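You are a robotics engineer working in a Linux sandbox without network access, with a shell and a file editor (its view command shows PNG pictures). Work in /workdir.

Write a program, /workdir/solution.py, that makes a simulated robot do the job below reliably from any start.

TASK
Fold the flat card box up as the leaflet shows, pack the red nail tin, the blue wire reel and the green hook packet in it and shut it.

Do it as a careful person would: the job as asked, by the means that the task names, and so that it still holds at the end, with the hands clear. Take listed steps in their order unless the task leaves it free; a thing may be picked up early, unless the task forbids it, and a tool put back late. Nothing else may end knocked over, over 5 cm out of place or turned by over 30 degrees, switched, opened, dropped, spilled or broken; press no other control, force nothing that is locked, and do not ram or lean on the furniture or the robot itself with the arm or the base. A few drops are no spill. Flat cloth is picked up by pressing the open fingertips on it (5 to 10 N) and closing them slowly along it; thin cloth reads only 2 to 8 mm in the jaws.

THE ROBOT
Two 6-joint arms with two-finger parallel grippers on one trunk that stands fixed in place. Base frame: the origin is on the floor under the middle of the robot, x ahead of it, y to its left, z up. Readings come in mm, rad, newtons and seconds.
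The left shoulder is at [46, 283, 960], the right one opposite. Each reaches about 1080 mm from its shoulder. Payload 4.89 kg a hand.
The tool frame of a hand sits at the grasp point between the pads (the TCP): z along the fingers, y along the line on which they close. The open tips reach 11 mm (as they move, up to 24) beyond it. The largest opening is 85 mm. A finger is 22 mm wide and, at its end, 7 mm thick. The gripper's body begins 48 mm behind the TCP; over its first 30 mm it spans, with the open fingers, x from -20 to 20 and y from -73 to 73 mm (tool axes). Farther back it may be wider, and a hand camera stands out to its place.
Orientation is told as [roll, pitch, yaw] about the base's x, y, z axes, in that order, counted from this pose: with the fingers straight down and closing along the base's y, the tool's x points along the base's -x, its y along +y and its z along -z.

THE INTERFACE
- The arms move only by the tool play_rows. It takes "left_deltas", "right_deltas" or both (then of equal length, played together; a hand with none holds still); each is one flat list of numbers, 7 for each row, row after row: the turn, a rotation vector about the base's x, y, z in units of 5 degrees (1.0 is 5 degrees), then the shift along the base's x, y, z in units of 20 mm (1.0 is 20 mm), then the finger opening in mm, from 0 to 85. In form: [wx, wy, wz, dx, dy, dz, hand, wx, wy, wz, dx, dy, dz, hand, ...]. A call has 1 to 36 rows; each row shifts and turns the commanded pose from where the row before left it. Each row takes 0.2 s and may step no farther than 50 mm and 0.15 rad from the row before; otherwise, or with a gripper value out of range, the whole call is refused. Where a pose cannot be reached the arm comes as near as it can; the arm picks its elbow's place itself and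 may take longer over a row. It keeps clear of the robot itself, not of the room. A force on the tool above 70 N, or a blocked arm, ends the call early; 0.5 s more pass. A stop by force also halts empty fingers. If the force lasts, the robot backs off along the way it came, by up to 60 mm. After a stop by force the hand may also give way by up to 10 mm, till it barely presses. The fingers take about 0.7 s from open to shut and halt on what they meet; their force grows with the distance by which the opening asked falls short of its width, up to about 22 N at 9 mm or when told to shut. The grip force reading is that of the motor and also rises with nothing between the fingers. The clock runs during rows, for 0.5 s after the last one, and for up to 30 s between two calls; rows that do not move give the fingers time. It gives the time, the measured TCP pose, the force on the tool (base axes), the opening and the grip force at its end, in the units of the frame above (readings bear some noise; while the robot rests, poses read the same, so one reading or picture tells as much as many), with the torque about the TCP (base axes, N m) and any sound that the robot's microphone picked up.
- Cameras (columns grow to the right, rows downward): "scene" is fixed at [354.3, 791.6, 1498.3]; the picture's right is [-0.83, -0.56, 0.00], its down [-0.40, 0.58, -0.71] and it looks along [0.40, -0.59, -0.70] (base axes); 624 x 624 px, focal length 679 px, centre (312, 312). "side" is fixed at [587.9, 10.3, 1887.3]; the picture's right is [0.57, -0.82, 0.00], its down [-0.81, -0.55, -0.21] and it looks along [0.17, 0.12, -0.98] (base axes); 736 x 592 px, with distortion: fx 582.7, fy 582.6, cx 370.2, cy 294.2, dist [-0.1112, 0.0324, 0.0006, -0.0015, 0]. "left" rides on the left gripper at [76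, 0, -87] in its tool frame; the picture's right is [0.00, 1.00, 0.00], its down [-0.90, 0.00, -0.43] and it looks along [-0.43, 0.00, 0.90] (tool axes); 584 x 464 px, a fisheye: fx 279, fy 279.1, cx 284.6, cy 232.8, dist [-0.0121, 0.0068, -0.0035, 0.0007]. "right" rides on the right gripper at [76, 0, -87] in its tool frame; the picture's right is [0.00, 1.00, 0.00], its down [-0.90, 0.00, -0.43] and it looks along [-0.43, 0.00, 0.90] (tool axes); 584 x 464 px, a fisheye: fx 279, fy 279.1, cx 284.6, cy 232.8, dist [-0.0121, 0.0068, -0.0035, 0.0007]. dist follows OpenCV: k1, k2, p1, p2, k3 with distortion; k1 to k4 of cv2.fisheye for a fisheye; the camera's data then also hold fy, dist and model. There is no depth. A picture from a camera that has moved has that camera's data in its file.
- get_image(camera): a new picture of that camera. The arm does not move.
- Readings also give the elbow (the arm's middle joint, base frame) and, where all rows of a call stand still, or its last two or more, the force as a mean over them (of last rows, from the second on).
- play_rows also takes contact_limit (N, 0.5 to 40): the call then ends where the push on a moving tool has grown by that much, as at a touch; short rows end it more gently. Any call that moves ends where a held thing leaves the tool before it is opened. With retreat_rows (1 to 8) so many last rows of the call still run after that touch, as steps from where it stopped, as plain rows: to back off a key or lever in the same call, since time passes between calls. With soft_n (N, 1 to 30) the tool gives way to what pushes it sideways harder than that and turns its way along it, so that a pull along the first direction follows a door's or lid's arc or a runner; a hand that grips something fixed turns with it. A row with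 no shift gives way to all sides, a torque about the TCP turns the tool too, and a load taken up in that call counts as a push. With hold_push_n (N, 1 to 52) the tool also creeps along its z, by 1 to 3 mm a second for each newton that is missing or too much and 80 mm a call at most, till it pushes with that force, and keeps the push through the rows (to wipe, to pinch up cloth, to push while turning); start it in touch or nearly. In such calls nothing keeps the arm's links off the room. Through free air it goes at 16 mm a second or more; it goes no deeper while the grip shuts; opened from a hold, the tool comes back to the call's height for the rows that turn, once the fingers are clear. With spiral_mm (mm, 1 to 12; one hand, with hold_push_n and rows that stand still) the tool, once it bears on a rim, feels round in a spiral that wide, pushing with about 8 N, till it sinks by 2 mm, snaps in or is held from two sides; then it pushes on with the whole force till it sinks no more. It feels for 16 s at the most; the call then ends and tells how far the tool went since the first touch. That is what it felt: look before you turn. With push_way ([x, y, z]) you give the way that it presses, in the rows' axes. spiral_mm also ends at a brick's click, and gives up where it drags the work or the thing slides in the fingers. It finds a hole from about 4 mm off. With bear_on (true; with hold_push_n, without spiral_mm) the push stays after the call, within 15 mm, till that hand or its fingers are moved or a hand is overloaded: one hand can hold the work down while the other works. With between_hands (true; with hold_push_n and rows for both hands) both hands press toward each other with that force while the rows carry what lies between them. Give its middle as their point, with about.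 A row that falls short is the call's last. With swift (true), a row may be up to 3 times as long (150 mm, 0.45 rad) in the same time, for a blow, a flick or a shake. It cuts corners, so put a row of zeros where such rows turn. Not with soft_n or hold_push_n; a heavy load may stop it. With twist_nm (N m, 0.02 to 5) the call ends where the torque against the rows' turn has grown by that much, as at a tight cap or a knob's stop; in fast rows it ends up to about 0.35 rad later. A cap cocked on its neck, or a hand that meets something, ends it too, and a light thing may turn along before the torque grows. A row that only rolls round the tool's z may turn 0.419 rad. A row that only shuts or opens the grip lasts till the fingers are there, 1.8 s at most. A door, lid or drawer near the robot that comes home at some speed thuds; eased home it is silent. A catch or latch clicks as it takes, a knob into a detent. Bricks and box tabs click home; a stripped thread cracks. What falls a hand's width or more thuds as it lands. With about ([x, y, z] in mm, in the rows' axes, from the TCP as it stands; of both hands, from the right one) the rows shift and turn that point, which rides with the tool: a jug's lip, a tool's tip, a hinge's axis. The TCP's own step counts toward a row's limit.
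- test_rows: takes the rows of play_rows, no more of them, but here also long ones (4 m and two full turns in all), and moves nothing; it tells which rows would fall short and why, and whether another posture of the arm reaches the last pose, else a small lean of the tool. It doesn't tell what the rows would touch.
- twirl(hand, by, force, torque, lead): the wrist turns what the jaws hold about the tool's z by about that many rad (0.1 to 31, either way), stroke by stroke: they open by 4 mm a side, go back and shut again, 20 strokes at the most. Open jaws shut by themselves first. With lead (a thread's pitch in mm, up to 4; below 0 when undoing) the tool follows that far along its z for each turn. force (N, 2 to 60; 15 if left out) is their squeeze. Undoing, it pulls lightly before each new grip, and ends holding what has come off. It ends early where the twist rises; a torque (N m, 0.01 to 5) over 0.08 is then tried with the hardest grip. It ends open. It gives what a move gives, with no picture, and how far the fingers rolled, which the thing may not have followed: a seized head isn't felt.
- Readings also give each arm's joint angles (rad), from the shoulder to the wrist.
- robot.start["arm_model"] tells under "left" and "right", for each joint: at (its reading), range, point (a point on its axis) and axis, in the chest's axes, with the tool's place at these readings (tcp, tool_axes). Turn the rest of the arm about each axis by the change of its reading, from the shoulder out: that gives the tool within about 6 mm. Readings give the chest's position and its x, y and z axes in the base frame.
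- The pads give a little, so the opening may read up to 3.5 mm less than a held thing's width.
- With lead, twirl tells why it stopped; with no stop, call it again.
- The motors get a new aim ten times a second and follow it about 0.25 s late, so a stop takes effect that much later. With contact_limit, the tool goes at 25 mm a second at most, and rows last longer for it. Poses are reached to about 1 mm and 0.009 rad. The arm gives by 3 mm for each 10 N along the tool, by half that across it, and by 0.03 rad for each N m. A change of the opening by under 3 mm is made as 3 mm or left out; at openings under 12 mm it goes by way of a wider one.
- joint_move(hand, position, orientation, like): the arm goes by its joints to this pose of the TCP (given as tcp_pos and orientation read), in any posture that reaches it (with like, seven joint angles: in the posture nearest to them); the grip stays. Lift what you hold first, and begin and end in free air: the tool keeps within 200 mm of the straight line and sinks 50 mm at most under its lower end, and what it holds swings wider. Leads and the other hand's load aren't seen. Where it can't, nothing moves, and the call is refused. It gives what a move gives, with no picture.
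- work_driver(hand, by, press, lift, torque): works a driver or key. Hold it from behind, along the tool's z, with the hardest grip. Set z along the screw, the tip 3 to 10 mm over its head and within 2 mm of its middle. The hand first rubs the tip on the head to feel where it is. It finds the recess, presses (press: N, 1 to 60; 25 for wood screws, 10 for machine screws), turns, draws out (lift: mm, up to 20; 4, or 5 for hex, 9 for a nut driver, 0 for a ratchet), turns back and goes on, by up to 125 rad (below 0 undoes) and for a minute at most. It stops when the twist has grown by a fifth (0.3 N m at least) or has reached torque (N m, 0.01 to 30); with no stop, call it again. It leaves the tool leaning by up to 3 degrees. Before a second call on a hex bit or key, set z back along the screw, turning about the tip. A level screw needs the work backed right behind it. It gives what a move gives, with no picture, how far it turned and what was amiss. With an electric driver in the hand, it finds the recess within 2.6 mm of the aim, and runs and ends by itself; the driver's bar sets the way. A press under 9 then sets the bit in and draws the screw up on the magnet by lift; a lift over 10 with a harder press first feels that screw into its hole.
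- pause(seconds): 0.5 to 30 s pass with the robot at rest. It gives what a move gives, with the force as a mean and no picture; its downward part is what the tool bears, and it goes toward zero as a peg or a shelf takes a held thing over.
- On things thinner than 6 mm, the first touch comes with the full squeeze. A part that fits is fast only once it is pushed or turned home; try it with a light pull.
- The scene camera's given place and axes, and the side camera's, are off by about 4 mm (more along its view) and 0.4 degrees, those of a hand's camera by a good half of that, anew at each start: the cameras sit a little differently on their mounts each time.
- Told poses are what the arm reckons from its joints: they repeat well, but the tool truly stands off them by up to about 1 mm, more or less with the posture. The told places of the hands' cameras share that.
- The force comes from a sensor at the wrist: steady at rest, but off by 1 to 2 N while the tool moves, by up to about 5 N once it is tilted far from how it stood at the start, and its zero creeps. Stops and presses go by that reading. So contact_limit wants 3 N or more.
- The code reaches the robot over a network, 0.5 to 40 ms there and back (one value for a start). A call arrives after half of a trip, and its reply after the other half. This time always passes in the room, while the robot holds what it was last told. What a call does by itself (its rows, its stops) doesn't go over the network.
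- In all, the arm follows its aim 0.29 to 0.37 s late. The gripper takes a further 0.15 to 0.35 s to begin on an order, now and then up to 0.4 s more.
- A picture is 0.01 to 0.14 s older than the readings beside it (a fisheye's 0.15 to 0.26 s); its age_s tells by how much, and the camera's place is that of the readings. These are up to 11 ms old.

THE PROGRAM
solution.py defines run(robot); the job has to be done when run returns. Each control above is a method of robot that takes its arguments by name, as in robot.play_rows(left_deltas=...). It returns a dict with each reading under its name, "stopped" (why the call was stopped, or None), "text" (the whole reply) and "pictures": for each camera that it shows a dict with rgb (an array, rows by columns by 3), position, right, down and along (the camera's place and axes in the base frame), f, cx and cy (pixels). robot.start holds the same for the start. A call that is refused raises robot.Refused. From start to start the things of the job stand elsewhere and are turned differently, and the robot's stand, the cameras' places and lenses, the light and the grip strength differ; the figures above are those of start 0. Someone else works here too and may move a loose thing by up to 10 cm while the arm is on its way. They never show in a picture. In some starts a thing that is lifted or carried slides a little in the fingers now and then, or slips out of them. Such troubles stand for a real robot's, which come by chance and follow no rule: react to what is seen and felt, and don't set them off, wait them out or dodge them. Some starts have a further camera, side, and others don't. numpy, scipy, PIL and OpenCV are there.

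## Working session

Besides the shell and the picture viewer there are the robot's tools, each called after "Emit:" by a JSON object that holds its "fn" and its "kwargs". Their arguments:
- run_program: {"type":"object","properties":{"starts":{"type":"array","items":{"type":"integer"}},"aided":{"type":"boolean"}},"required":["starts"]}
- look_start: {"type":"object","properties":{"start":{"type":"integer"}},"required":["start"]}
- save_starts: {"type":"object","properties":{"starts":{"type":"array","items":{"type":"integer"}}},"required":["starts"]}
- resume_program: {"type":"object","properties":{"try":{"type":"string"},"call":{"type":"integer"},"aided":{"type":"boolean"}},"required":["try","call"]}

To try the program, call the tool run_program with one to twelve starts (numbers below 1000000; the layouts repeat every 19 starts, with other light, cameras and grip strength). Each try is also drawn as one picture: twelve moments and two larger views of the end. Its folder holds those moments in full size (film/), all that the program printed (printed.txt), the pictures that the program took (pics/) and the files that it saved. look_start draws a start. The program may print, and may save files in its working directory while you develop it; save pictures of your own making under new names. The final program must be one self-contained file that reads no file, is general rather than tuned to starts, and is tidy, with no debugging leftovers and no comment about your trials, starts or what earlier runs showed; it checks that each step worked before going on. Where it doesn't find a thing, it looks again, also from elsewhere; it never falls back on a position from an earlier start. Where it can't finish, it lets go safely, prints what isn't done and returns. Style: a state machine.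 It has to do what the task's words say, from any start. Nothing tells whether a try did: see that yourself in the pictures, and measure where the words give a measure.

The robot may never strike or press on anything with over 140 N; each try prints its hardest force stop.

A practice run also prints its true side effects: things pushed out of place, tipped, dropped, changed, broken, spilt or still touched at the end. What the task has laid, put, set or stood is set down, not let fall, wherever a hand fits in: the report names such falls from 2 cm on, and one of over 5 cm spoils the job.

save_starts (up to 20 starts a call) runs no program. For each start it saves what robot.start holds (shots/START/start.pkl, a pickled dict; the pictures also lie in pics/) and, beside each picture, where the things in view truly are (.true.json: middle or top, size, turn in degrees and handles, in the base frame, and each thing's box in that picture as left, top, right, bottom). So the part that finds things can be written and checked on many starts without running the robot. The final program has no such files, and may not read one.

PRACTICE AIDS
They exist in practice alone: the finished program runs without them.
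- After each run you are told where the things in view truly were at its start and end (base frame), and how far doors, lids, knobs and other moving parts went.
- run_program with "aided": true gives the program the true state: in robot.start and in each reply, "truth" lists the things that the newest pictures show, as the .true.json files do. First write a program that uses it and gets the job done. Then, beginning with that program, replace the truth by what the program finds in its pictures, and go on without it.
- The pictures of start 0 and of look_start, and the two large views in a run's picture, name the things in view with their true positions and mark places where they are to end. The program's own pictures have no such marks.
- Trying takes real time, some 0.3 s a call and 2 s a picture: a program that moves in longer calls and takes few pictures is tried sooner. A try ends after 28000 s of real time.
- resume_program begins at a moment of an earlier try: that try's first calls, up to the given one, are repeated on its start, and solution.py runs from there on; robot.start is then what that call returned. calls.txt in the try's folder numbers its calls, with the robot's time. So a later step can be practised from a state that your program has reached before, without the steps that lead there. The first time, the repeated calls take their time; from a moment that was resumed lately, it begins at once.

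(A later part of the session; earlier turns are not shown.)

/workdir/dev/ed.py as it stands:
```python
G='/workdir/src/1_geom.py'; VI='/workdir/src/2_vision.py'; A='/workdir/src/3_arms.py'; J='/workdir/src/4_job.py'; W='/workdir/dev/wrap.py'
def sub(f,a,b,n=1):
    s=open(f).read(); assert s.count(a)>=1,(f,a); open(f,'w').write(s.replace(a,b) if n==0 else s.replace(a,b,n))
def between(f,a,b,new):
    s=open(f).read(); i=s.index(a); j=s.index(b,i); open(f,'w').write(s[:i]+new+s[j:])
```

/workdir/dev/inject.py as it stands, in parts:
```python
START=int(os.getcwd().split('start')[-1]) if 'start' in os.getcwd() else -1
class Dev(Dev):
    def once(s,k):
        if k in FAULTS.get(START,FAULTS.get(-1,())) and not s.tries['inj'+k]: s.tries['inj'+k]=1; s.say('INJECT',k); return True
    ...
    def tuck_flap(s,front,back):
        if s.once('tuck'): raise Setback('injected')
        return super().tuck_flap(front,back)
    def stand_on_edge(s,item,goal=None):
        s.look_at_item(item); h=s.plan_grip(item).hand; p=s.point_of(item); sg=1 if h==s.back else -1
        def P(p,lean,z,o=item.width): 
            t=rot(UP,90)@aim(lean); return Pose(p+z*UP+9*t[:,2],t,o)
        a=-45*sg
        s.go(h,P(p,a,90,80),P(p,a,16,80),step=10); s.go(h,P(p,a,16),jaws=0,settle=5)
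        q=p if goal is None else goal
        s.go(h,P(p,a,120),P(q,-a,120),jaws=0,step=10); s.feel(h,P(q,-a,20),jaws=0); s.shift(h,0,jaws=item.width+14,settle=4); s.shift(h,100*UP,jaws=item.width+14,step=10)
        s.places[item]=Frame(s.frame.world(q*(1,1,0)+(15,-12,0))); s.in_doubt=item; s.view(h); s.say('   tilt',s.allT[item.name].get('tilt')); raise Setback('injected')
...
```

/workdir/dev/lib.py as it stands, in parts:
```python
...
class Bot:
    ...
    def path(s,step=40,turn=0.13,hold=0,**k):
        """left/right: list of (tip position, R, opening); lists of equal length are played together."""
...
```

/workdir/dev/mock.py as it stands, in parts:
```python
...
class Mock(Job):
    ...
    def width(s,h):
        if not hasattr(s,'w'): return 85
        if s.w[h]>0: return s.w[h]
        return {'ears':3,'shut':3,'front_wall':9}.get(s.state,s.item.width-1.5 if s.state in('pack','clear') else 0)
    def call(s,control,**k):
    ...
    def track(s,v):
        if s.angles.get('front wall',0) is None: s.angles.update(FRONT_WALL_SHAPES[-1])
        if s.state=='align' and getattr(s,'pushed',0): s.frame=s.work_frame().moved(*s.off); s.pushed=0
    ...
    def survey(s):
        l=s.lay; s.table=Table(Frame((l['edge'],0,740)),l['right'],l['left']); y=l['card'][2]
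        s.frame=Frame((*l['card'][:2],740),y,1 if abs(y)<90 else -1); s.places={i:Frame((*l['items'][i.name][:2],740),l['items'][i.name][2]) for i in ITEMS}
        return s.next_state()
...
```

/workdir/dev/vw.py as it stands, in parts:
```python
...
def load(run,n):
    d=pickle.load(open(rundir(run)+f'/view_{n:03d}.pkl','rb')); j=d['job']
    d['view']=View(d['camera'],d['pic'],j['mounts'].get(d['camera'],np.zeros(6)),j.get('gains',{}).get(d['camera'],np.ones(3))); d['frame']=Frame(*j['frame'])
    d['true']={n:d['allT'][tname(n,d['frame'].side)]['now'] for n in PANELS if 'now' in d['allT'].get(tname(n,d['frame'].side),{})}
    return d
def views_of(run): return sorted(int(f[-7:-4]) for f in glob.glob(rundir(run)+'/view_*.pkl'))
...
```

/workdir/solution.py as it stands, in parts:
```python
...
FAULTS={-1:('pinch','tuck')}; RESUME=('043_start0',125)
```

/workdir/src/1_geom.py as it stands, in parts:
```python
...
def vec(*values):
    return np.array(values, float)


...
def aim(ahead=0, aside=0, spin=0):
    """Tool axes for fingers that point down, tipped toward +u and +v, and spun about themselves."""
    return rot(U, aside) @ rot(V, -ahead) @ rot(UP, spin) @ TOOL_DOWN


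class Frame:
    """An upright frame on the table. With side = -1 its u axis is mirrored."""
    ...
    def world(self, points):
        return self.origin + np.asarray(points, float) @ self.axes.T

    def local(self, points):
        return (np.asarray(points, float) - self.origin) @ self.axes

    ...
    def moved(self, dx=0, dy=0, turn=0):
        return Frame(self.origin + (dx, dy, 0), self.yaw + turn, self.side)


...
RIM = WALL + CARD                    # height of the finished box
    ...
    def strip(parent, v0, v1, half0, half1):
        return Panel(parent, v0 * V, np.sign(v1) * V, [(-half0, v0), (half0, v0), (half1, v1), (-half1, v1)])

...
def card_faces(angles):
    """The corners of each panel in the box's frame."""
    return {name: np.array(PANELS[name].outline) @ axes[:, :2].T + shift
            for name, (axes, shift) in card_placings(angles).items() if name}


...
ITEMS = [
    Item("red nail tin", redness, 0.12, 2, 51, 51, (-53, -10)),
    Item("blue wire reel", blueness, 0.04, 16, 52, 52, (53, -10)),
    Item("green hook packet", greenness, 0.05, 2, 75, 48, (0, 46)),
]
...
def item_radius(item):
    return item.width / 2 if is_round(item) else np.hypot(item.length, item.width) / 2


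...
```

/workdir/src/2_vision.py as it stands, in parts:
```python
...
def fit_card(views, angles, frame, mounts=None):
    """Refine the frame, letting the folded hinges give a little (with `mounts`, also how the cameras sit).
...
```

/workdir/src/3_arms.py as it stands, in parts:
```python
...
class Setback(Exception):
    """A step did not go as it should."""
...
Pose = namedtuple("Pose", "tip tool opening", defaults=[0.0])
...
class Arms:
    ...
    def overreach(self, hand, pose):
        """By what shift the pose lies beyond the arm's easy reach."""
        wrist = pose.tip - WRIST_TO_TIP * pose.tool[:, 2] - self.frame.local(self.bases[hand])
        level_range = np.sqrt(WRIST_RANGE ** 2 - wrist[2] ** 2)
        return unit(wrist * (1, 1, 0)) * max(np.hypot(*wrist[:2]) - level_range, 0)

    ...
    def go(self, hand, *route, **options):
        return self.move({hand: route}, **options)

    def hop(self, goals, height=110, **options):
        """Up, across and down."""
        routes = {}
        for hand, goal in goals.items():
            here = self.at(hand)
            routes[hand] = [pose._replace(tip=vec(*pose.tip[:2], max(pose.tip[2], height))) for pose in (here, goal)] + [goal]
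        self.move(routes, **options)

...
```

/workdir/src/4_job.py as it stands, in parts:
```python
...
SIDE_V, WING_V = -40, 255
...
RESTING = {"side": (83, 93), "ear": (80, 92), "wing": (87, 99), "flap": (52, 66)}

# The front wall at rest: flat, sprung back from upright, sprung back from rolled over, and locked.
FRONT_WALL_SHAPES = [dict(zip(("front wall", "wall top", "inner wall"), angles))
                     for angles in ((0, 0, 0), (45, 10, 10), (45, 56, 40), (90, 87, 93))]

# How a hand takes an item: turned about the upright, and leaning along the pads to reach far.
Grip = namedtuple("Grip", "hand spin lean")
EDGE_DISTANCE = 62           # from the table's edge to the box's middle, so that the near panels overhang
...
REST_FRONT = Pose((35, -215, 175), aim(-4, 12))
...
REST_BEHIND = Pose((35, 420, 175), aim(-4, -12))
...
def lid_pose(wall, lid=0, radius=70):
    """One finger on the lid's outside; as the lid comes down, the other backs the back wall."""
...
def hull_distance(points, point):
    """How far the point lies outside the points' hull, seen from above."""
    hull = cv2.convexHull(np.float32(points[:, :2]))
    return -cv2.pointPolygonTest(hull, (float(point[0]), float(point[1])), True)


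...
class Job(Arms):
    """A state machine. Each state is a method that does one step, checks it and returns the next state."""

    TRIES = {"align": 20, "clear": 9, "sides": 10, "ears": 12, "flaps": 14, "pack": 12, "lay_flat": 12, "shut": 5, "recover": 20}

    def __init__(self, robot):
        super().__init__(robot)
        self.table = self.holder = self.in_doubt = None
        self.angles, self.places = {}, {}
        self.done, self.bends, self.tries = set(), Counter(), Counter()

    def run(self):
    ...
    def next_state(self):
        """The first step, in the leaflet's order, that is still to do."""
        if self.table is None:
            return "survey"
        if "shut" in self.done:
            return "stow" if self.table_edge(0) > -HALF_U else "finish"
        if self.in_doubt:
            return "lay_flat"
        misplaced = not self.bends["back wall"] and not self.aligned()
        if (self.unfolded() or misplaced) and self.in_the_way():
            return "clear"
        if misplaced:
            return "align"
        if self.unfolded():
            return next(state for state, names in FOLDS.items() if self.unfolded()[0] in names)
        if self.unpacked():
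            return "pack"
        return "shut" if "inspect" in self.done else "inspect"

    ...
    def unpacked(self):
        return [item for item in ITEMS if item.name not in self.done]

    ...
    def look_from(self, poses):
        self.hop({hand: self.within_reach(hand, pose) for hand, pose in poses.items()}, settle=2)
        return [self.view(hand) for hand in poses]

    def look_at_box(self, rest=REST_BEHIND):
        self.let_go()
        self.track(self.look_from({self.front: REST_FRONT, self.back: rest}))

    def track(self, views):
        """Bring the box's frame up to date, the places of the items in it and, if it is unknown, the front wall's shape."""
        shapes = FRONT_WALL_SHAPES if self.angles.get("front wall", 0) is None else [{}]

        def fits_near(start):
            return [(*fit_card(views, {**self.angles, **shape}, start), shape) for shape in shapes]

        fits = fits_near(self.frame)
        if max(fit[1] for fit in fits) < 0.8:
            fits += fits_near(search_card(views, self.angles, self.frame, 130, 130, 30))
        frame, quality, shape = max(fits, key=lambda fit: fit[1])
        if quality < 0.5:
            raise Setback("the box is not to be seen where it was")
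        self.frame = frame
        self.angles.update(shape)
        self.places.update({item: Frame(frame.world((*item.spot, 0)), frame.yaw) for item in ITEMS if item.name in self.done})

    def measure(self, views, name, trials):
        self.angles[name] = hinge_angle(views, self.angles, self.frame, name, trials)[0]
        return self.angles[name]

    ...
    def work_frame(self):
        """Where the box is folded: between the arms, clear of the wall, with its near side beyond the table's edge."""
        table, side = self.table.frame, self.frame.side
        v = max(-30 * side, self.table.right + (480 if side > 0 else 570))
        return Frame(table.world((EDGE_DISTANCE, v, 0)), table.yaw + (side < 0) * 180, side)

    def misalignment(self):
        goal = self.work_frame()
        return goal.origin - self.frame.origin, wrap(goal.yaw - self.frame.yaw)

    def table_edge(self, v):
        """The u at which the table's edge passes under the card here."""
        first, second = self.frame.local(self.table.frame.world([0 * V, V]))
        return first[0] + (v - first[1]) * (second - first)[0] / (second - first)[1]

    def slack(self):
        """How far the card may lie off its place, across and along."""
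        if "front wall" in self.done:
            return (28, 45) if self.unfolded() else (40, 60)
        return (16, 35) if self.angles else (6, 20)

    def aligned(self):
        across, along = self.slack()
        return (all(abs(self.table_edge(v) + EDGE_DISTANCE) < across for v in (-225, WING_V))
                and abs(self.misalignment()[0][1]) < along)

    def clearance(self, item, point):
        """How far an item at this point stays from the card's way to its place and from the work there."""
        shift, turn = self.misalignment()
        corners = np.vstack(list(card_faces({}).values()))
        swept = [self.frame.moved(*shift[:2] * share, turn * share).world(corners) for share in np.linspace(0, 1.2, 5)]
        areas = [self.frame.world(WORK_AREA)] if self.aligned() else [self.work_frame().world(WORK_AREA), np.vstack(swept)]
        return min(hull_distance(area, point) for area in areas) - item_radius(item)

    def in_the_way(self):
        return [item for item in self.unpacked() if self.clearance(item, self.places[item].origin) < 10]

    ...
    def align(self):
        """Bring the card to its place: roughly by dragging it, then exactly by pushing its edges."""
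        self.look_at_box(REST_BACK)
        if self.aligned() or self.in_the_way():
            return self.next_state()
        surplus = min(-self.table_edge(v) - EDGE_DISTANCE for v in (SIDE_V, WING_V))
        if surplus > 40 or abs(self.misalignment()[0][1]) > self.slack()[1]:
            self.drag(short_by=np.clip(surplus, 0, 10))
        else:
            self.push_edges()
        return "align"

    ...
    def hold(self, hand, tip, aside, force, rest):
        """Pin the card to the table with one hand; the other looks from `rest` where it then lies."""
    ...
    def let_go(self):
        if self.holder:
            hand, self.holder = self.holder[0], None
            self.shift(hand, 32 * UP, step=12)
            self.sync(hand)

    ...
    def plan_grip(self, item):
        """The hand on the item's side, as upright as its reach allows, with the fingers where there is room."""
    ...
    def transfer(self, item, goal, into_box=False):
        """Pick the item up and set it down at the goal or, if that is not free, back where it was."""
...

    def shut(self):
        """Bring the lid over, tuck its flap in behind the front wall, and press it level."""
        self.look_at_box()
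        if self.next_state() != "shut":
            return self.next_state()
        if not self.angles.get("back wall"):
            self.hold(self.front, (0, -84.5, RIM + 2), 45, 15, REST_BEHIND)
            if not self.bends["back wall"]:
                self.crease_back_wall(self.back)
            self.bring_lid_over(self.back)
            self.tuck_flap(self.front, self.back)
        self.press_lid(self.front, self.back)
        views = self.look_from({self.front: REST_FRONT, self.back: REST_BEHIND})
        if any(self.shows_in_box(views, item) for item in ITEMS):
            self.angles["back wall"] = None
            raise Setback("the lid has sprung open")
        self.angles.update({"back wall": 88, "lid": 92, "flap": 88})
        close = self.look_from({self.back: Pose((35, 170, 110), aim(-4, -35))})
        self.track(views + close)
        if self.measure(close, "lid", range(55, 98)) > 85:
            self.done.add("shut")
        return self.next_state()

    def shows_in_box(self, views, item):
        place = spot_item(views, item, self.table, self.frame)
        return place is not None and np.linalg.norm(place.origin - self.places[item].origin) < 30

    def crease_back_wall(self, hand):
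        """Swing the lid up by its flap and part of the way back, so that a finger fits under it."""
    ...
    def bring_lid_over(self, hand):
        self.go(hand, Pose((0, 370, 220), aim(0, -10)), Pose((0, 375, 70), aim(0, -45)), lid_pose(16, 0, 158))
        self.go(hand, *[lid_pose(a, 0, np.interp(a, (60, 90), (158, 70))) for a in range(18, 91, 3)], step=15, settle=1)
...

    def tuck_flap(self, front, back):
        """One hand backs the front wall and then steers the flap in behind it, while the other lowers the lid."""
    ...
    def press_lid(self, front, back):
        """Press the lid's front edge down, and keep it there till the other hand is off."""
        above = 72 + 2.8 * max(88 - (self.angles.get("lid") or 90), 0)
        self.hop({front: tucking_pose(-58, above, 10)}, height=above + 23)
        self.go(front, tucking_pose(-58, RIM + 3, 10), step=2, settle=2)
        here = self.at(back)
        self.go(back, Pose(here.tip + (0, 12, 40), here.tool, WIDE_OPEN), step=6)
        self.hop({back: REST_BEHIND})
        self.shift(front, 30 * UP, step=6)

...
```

Emit:
{"fn": "resume_program", "kwargs": {"try": "043_start0", "call": 125, "aided": true}}

```text
start 0: the program ran to its end; ended at 939 s after 250 calls; force stops 0; side effects: none; picture: runs/044_start0/film.png
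truly, at the start (base frame, mm): flat card box middle [811.0, 52.0, 741.0], turned -5.0 degrees; red nail tin middle [706.0, -254.0, 751.0], turned 38.0 degrees; flat card box inside top [811.0, 54.0, 743.0], turned -5.0 degrees; blue wire reel middle [879.0, -369.0, 751.0], turned 43.0 degrees; green hook packet middle [712.0, 582.0, 751.0], turned -136.0 degrees; flat card box left back ear middle [693.0, 180.0, 741.0], turned to 0.0 degrees (shut 90.0, open 0.0); flat card box left lid wing middle [713.0, 296.0, 741.0], turned to 0.0 degrees (shut 90.0, open 0.0); flat card box left front ear middle [674.0, -55.0, 741.0], turned to -0.0 degrees (shut 90.0, open 0.0); flat card box left side middle [683.0, 62.0, 741.0], turned to 0.0 degrees (shut 90.0, open 0.0); flat card box back wall middle [821.0, 170.0, 741.0], turned to -0.0 degrees (shut 90.0, open 0.0); flat card box lid middle [830.0, 283.0, 741.0], turned to 0.0 degrees (shut 90.0, open 0.0); flat card box inner wall middle [797.0, -125.0, 741.0], turned to -0.0 degrees (shut 90.0, open 0.0); flat card box wall top middle [799.0, -96.0, 741.0], turned to -0.0 degrees (shut 90.0, open 0.0); flat card box front wall middle [802.0, -66.0, 741.0], turned to -0.0 degrees (shut 90.0, open 0.0); flat card box lid flap middle [838.0, 391.0, 741.0], turned to 0.0 degrees (shut 90.0, open 0.0)
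truly, at the end (base frame, mm): flat card box middle [774.0, 21.0, 741.0], turned 0.0 degrees; red nail tin middle [719.0, 13.0, 754.0], turned 38.0 degrees; flat card box inside top [774.0, 23.0, 743.0], turned 0.0 degrees; blue wire reel middle [826.0, 13.0, 754.0], turned 43.0 degrees; green hook packet middle [776.0, 68.0, 754.0], turned -180.0 degrees; flat card box left back ear middle [702.0, 110.0, 768.0], turned to 89.5 degrees (shut 90.0, open 0.0); flat card box back wall middle [774.0, 114.0, 768.0], turned to 87.7 degrees (shut 90.0, open 0.0); flat card box right back ear middle [846.0, 110.0, 768.0], turned to 89.5 degrees (shut 90.0, open 0.0); flat card box wall top middle [774.0, -67.0, 795.0], turned to 87.1 degrees (shut 90.0, open 0.0); flat card box left front ear middle [702.0, -67.0, 768.0], turned to 89.6 degrees (shut 90.0, open 0.0); flat card box front wall middle [774.0, -71.0, 768.0], turned to 89.5 degrees (shut 90.0, open 0.0); flat card box inner wall middle [774.0, -64.0, 769.0], turned to 92.1 degrees (shut 90.0, open 0.0); flat card box lid flap middle [774.0, -59.0, 771.0], turned to 87.1 degrees (shut 90.0, open 0.0); flat card box right front ear middle [846.0, -67.0, 768.0], turned to 89.6 degrees (shut 90.0, open 0.0); flat card box lid middle [774.0, 28.0, 794.0], turned to 92.7 degrees (shut 90.0, open 0.0); flat card box left lid wing middle [679.0, 25.0, 773.0], turned to 96.5 degrees (shut 90.0, open 0.0)
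truly, parts that move: flat card box left back ear turns from 90 (shut) to 0 (open) degrees: 0 at the start, -45.6 to 155.1 on the way, 89.5 at the end; flat card box left lid wing turns from 90 (shut) to 0 (open) degrees: 0 at the start, 0 to 162.2 on the way, 96.5 at the end; flat card box left front ear turns from 90 (shut) to 0 (open) degrees: -0 at the start, -45.6 to 155.1 on the way, 89.6 at the end; flat card box left side turns from 90 (shut) to 0 (open) degrees: 0 at the start, 0 to 151 on the way, 90 at the end; flat card box back wall turns from 90 (shut) to 0 (open) degrees: -0 at the start, -0.1 to 90.5 on the way, 87.7 at the end; flat card box lid turns from 90 (shut) to 0 (open) degrees: 0 at the start, -0.8 to 92.7 on the way, 92.7 at the end; flat card box inner wall turns from 90 (shut) to 0 (open) degrees: -0 at the start, -0 to 108.7 on the way, 92.1 at the end; flat card box wall top turns from 90 (shut) to 0 (open) degrees: -0 at the start, -0 to 97.9 on the way, 87.1 at the end
Setback at front_wall: the inner wall has not come down.
Setback at pack: the blue wire reel is not between the fingers.
Setback at shut: injected.
The box is folded, packed and shut.
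```

```bash
cd /workdir
./S 1 | sed -E 's/\|/\n|/g' | cut -c1-220 | head -30
```

```text
== 044_start0 
|126 survey [727.120.4 739.4] -0.2 None table [658.10.739.4] 0.0 ((-463.77), (724.77)) [] 
|126 front_wall 139:INJECT pinch 139:SETBACK the inner wall has not come down 
|139 recover 
|150 front_wall 167:! heard: click, click 
|171 flaps flap 72/68.3 
|191 flaps fw 99/96.9 
|204 flaps nw 94/97.0 
|212 pack red 2.4, -0. red 3.9, 0.5 
|232 pack blue -0. ,0.2 241:SETBACK the blue wire reel is not between the fingers 
|241 recover 
|251 lay_flat 
|258 pack blue 0.4, -0.3 blue 0.5, 0.4 
|277 pack green 0.5, -1.1, 0.0 green 1.8, -1.3, 1.0 
|296 inspect red 3.3, -0.7 blue 0.6, 0.4 green 2. , -0.4, 1.0 
|307 shut 325:INJECT tuck 325:SETBACK injected 
|325 recover 
|336 shut <345 q0.46 e[-4.2, 1.1, 0.52]> (355 left) lid 90/92.7 
|366 stow 375:END t 938.7 track max 4.2 qmin 0.46
```

```bash
cd /workdir/dev && cat > t11.py <<'EOF'
from vw import *
SH=((0, 0), (35, 0), (45, 20), (45, 48), (88, 54), (88,92))
for run,N in (('44_0',[n for n in views_of('44_0') if 300<n<366]),):
  for n in N:
    d=load(run,n); a=dict(d['job']['angles']); T=d['allT']['flat card box']['centre']
    F=[fit_card([d['view']],{**a,**dict(zip(("back wall", "lid"),s))},d['frame']) for s in SH+((None,0),)]; k=np.argmax([f[1] for f in F[:-1]])
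    print(n,d['camera'],d['state'],d['true'].get('back wall'),d['true'].get('lid'),np.array([f[1]*100 for f in F]).round(),F[k][0].origin[:2]-T[:2],F[-1][0].origin[:2]-T[:2])
EOF
python3 t11.py | sed 's/np.float64//g'
```

```text
302 right inspect 0.0 -0.0 [88. 89. 86. 83. 67. 79. 92.] [ 0.8 -2.9] [ 0.8 -2.7]
304 right inspect 0.0 -0.0 [85. 68. 73. 80. 11. 71. 84.] [ 1.3 -1.1] [ 1.3 -2.2]
307 left inspect 0.0 -0.0 [83. 73. 67. 69. 14. 77. 79.] [ 1.3 -0.2] [-0.7 -2.5]
309 right shut 0.0 -0.0 [91. 67. 65. 65. 47. 84. 89.] [ 1.  -0.2] [0.9 0.2]
310 left shut 0.0 -0.0 [84. 52. 34. 39. 51. 77. 75.] [ 2.  -0.8] [ 3.6 -3.7]
316 left shut 0.0 -0.0 [84. 45. 39. 43. 60. 78. 74.] [ 1.9 -0.6] [ 3.5 -3.9]
332 left recover 41.1 20.5 [38. 43. 86. 33. 31. 51. 65.] [-0.9  3.1] [0.4 5.9]
333 right recover 41.1 20.5 [91. 94. 95. 93. 66. 88. 86.] [-0.  -0.5] [-0.2 -0.6]
335 left recover 41.1 20.5 [56. 67. 60. 65. 56. 88. 80.] [-0.5 -3.4] [ 0.5 -2. ]
336 right recover 41.1 20.5 [81. 92. 95. 80. 70. 84. 95.] [-0.6 -0.5] [-0.5 -0.7]
338 right shut 41.1 20.5 [56. 85. 89. 88. 54. 92. 93.] [-0.1  0.7] [ 0.2 -0.5]
339 left shut 41.1 20.5 [37. 36. 96. 37. 39. 39. 67.] [1.1 0.7] [-4.   0.7]
345 left shut 41.1 20.5 [31. 39. 89. 40. 38. 43. 62.] [1.1 0.9] [-4.2  1.1]
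363 right shut 41.1 92.7 [42. 55. 56. 57. 40. 94. 64.] [0.5 0. ] [-1.8  7.7]
364 left shut 41.1 92.7 [40. 51. 53. 55. 65. 93. 86.] [0.5 1.6] [1.8 1.8]
```

```bash
cd /workdir && PYTHONPATH=dev python3 - <<'EOF'
from ed import *
between(J,"# The front wall at rest","# How a hand takes",'''# The shapes in which the two long strips can come to rest, from flat to folded.
STRIP_SHAPES = {
    ("front wall", "wall top", "inner wall"): [(0, 0, 0), (45, 10, 10), (45, 56, 40), (90, 87, 93)],
    ("back wall", "lid"): [(0, 0), (35, 0), (45, 20), (45, 48), (88, 54)],
}
SHUT = {"back wall": 88, "lid": 92, "flap": 88}

''')
sub(J,'''        """Bring the box's frame up to date, the places of the items in it and, if it is unknown, the front wall's shape."""
        shapes = FRONT_WALL_SHAPES if self.angles.get("front wall", 0) is None else [{}]
''','''        """Bring up to date the box's frame, the places of the items in it, and the shape of a strip that is unknown."""
        shapes = [dict(zip(names, angles)) for names, trials in STRIP_SHAPES.items() for angles in trials
                  if self.angles.get(names[0], 0) is None] or [{}]
''')
sub(J,'''misplaced = not self.bends["back wall"] and not self.aligned()''','''misplaced = not self.angles.get("back wall") and not self.aligned()''')
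sub(J,'''return "shut" if "inspect" in self.done else "inspect"''','''return next(state for state in ("inspect", "tuck", "shut") if state not in self.done)''')
between(J,"    def shut(self)","    def shows_in_box",'''    def tuck(self):
        """Bring the lid over and tuck its flap in behind the front wall."""
        self.look_at_box()
        if self.next_state() == "tuck":
            self.hold(self.front, (0, -84.5, RIM + 2), 45, 15, REST_BEHIND)
            creased, self.angles["back wall"] = self.angles.get("back wall"), None
            if not creased:
                self.crease_back_wall(self.back)
            self.bring_lid_over(self.back)
            self.tuck_flap(self.front, self.back)
            self.angles.update(SHUT)
            self.done.add("tuck")
        return self.next_state()

    def shut(self):
        """Press the lid level, and see that it stays so."""
        self.press_lid(self.front, self.back)
        views = self.look_from({self.front: REST_FRONT, self.back: REST_BEHIND})
        if not any(self.shows_in_box(views, item) for item in ITEMS):
            close = self.look_from({self.back: Pose((35, 170, 110), aim(-4, -35))})
            self.angles.update(SHUT)
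            self.track(views + close)
            if self.measure(close, "lid", range(55, 98)) > 85:
                self.done.add("shut")
            if self.angles["lid"] > 76:
                return self.next_state()
        self.angles.update({"back wall": None, "flap": RESTING["flap"][1]})
        self.done.discard("tuck")
        raise Setback("the lid has sprung open")

''')
sub(J,'''        self.angles["back wall"] = None
        self.bends["back wall"] += 1
''','')
sub(J,'''above = 72 + 2.8 * max(88 - (self.angles.get("lid") or 90), 0)''','''above = 72 + 2.8 * max(88 - self.angles["lid"], 0)''')
sub(J,'''"lay_flat": 12, "shut": 5,''','''"lay_flat": 12, "tuck": 5,''')
sub('/workdir/dev/mock.py',"s.angles.update(FRONT_WALL_SHAPES[-1])","s.angles.update({'front wall':90,'wall top':87,'inner wall':93})")
sub('/workdir/dev/mock.py',"'shut':3,","'tuck':3,")
sub('/workdir/dev/inject.py',"    def stand_on_edge",'''    def press_lid(s,front,back):
        if s.once('press'): s.hop({back:REST_BEHIND}); return
        return super().press_lid(front,back)
    def stand_on_edge''')
sub('/workdir/dev/inject.py',"        if s.once('tuck'): raise Setback('injected')\n","""        if s.once('tuck'): raise Setback('injected')
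        if s.once('notuck'):
            s.go(back,*[lid_pose(90,a) for a in np.linspace(50,66,8)],step=8); s.hop({back:REST_BEHIND},height=200); s.let_go(); s.hop({front:REST_FRONT}); s.tries['injpress']=0; FAULTS[START]=FAULTS.get(START,FAULTS.get(-1))+('press',); return
""")
EOF
python3 dev/mock.py | cut -c1-150 | head -4; sed -n '/def clear(self)/,/def align/p' src/4_job.py; python3 - <<'EOF'
import pickle
L=pickle.load(open('/workdir/dev/layouts.pkl','rb'))
for i,l in L.items(): print(i,round(l['edge']),round(l['right']),round(l['left']),[round(x) for x in l['card']],[[round(x) for x in v[:2]] for v in l['items'].values()])
EOF
```

```text
11 (5, 22) {'align': '8 right [172 -40  90]'} 
11 (5, -22) {'align': '8 right [172 -40  90]'} 
m-1 (5, 22) {} Setback at clear: there is no free place for the blue wire reel.
Setback at clear: there is no free place for the blue wire reel.
    def clear(self):
        """Set an item that is in the way down on the nearest free part of the table."""
        item, table = self.in_the_way()[0], self.table
        hand = self.plan_grip(item).hand
        spots = [table.frame.world((u, v, 0)) for u in range(70, 240, 10) for v in np.arange(table.right + 55, table.left - 55, 10)]
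        spots = [spot for spot in spots if np.linalg.norm(spot - self.bases[hand]) < 850 and self.clearance(item, spot) > 36 and
                 all(np.linalg.norm(spot - self.places[other].origin) > 105 for other in self.unpacked() if other != item)]
        if not spots:
            raise Setback(f"there is no free place for the {item.name}")
        spot = min(spots, key=lambda spot: np.linalg.norm(spot - self.places[item].origin))
        self.transfer(item, self.frame.local(spot))
        return self.next_state()

    def align(self):
0 652 -458 728 [811, 52, -5] [[706, -254], [879, -369], [712, 582]]
1 606 -560 626 [802, 123, -172] [[663, -144], [710, -435], [733, 505]]
2 605 -515 677 [782, -17, 13] [[682, -224], [751, -334], [811, 544]]
3 606 -626 572 [786, -77, 7] [[732, -365], [785, -530], [865, 382]]
4 605 -512 668 [799, 25, 27] [[757, -379], [813, -268], [722, 457]]
5 653 -608 578 [793, -33, -2] [[762, -495], [742, -347], [732, 471]]
6 647 -512 674 [833, -89, 8] [[749, -340], [848, -366], [776, 469]]
7 654 -557 620 [832, -87, 6] [[709, -375], [905, -355], [744, 398]]
8 602 -560 626 [810, 168, -16] [[668, -449], [888, -247], [652, 385]]
9 603 -509 677 [774, 40, -6] [[856, -370], [847, -237], [840, 481]]
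10 603 -557 620 [799, -44, 18] [[729, -366], [819, -351], [822, 359]]
11 652 -509 677 [797, -47, 11] [[848, -274], [946, -378], [811, 514]]
12 650 -662 530 [792, -144, 4] [[805, -433], [933, -388], [853, 337]]
13 601 -515 677 [793, 47, 11] [[684, -283], [968, -238], [698, 498]]
14 648 -515 671 [811, 25, -11] [[802, -264], [789, -406], [822, 540]]
15 604 -656 524 [764, -124, 11] [[753, -421], [880, -483], [716, 378]]
16 605 -458 731 [781, 173, 168] [[657, -259], [754, -274], [774, 571]]
17 600 -512 680 [806, 44, 16] [[668, -313], [737, -415], [729, 479]]
18 605 -512 677 [798, 27, -7] [[876, -332], [714, -333], [861, 487]]
```

```bash
cd /workdir && PYTHONPATH=dev python3 - <<'EOF'
from ed import *
between(J,"        item, table = self.in_the_way()[0], self.table","        self.transfer(item, self.frame.local(spot))",'''        item, table = self.in_the_way()[0], self.table
        base = self.bases[self.plan_grip(item).hand]

        def room(spot):
            to_others = [np.linalg.norm(spot - self.places[other].origin) - 69 for other in self.unpacked() if other != item]
            return min(36, self.clearance(item, spot), 886 - np.linalg.norm(spot - base), *to_others)

        spots = [table.frame.world((u, v, 0)) for u in range(60, 240, 10) for v in np.arange(table.right + 55, table.left - 55, 10)]
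        spot = max(spots, key=lambda spot: room(spot) - np.linalg.norm(spot - self.places[item].origin) / 50)
        if room(spot) < 13:
            raise Setback(f"there is no free place for the {item.name}")
''')
EOF
python3 dev/mock.py | cut -c1-150 | head -8; cat > /tmp/m.py <<'EOF'
import sys; sys.path.insert(0,'/workdir/dev'); import mock; from mock import *
L=pickle.load(open('/workdir/dev/layouts.pkl','rb')); import io,contextlib
rng=np.random.default_rng(1); bad=0; n=0
for k in range(120):
    l=dict(L[int(rng.integers(19))]); c=np.array(l['card'],float); flip=abs(c[2])>90
    c+=(rng.uniform(-25,25),rng.uniform(-25,25),0); c[2]=(180 if flip else 0)+rng.uniform(-28,28); l['card']=c
    F=Frame((*c[:2],740),c[2]); fs=[F.world(f) for f in card_faces({}).values()]; it={}
    for i in ITEMS:
        for t in range(300):
            p=vec(rng.uniform(l['edge']+50,min(l['edge']+330,950)),np.array(l['items'][i.name][1])+rng.uniform(-110,110),740)
            if l['right']+50<p[1]<l['left']-50 and min(hull_distance(f,p) for f in fs)>item_radius(i)+15 and all(np.hypot(*(p[:2]-q[:2]))>80 for q in it.values()): break
        it[i.name]=vec(*p[:2],rng.uniform(-180,180))
    l['items']=it; mock.JOB=Mock(l); o=io.StringIO()
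    with contextlib.redirect_stdout(o): mock.JOB.run()
    w={k:(v[0],v[1]) for k,v in mock.JOB.worst.items() if v[0]<4}
    if 'Setback' in o.getvalue() or w: print(k,round(l['edge']),round(l['right']),c.round(),[v[:2].round() for v in it.values()],w,o.getvalue()[:70].strip() if 'Setback' in o.getvalue() else '')
EOF
python3 /tmp/m.py | sed 's/array//g' | cut -c1-230
```

```text
11 (5, 22) {'align': '8 right [172 -40  90]'} 
11 (5, -22) {'align': '8 right [172 -40  90]'} 
37 653 -608 [803. -49.  18.] [([ 901., -532.]), ([ 730., -359.]), ([837., 498.])] {'align': (-9, 'right')} 
46 602 -560 [796. 173.   2.] [([ 687., -344.]), ([ 884., -151.]), ([842., 373.])] {} Setback at clear: there is no free place for the green hook packet.
Se
49 652 -458 [817.  35.  24.] [([ 776., -245.]), ([ 793., -382.]), ([927., 538.])] {'align': (-63, 'right')} 
71 602 -560 [793. 180.  11.] [([ 671., -472.]), ([ 730., -353.]), ([661., 295.])] {} Setback at clear: there is no free place for the green hook packet.
Se
79 652 -458 [828.  41.  27.] [([ 786., -307.]), ([ 941., -262.]), ([777., 513.])] {'align': (-79, 'right')} 
83 602 -560 [831. 191.  15.] [([ 665., -474.]), ([ 895., -352.]), ([738., 473.])] {} Setback at clear: there is no free place for the green hook packet.
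Se
92 653 -608 [801. -14.  16.] [([ 933., -548.]), ([ 812., -451.]), ([901., 433.])] {'align': (-15, 'right')} 
```

```bash
cd /workdir && sed -i "s/w={k:(v\[0\],v\[1\])/w={k:v/; s/range(120)/range(93)/" /tmp/m.py && sed -i 's/range(60, 240, 10) for v/range(60, 290, 10) for v/' src/4_job.py && python3 /tmp/m.py | sed -E 's/array|np.float64//g' | grep align | cut -c1-230
```

```text
37 653 -608 [803. -49.  18.] [([ 901., -532.]), ([ 730., -359.]), ([837., 498.])] {'align': (-9, 'right', ((172.0), (-40.0), (90.0)))} 
49 652 -458 [817.  35.  24.] [([ 776., -245.]), ([ 793., -382.]), ([927., 538.])] {'align': (-63, 'right', ((172.0), (-40.0), (90.0)))} 
79 652 -458 [828.  41.  27.] [([ 786., -307.]), ([ 941., -262.]), ([777., 513.])] {'align': (-79, 'right', ((172.0), (-40.0), (90.0)))} 
92 653 -608 [801. -14.  16.] [([ 933., -548.]), ([ 812., -451.]), ([901., 433.])] {'align': (-15, 'right', ((172.0), (-40.0), (90.0)))} 
```

```bash
cd /workdir && PYTHONPATH=dev python3 - <<'EOF'
from ed import *
sub(J,'''        if surplus > 40 or abs(self.misalignment()[0][1]) > self.slack()[1]:
''','''        too_far = any(self.overreach(hand, Pose(vec(180, v, 90), aim(15))).any()
                      for hand, v in ((self.front, SIDE_V), (self.back, WING_V)))
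        if surplus > 40 or too_far or abs(self.misalignment()[0][1]) > self.slack()[1]:
''')
EOF
python3 /tmp/m.py | sed -E 's/array|np.float64//g' | grep -v "^Se" | cut -c1-200; python3 dev/mock.py | cut -c1-200; cat > /tmp/m2.py <<'EOF'
import sys; sys.path.insert(0,'/workdir/dev'); import mock; from mock import *
L=pickle.load(open('/workdir/dev/layouts.pkl','rb'))
for i,l in L.items():
    s=mock.JOB=Mock(l); s.survey(); f=lambda:[round(np.linalg.norm(s.overreach(hand, Pose(vec(180, v, 90), aim(15))))) for hand, v in ((s.front, SIDE_V), (s.back, WING_V))]
    a=f(); sur=min(-s.table_edge(v) - EDGE_DISTANCE for v in (SIDE_V, WING_V)); al=s.misalignment()[0][1]; s.frame=s.work_frame().moved(45,0,0); print(i,a,round(sur),round(al),f(),end=' | ')
EOF
python3 /tmp/m2.py
```

```text
46 602 -560 [796. 173.   2.] [([ 687., -344.]), ([ 884., -151.]), ([842., 373.])] {} Setback at clear: there is no free place for the green hook packet.
83 602 -560 [831. 191.  15.] [([ 665., -474.]), ([ 895., -352.]), ([738., 473.])] {} Setback at clear: there is no free place for the green hook packet.
0 [77, 10] 94 -30 [24, 0] | 1 [0, 56] 130 -93 [0, 0] | 2 [45, 0] 59 -13 [0, 0] | 3 [19, 0] 87 47 [0, 0] | 4 [91, 0] 25 -55 [0, 0] | 5 [29, 0] 76 3 [3, 0] | 6 [60, 0] 89 59 [0, 0] | 7 [57, 9] 90 57 [4, 0] | 8 [112, 48] 143 -198 [0, 0] | 9 [36, 0] 106 -70 [0, 0] | 10 [53, 0] 61 14 [0, 0] | 11 [44, 0] 35 18 [2, 0] | 12 [0, 0] 62 114 [0, 0] | 13 [81, 0] 84 -77 [0, 0] | 14 [55, 41] 96 -55 [0, 0] | 15 [0, 0] 50 94 [0, 0] | 16 [0, 0] 62 -61 [0, 0] | 17 [97, 0] 78 -74 [0, 0] | 18 [50, 12] 128 -57 [0, 0] | 
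```

```bash
cd /workdir && PYTHONPATH=dev python3 - <<'EOF'
from ed import *
sub(J,'''        too_far = any(self.overreach(hand, Pose(vec(180, v, 90), aim(15))).any()
''','''        too_far = any(np.linalg.norm(self.overreach(hand, Pose(vec(180, v, 90), aim(15)))) > 35
''')
EOF
python3 dev/mock.py | cut -c1-200; ./D "$(cat dev/inject.py)
FAULTS={17:('notuck',)}"
```

```text
(no output)
```

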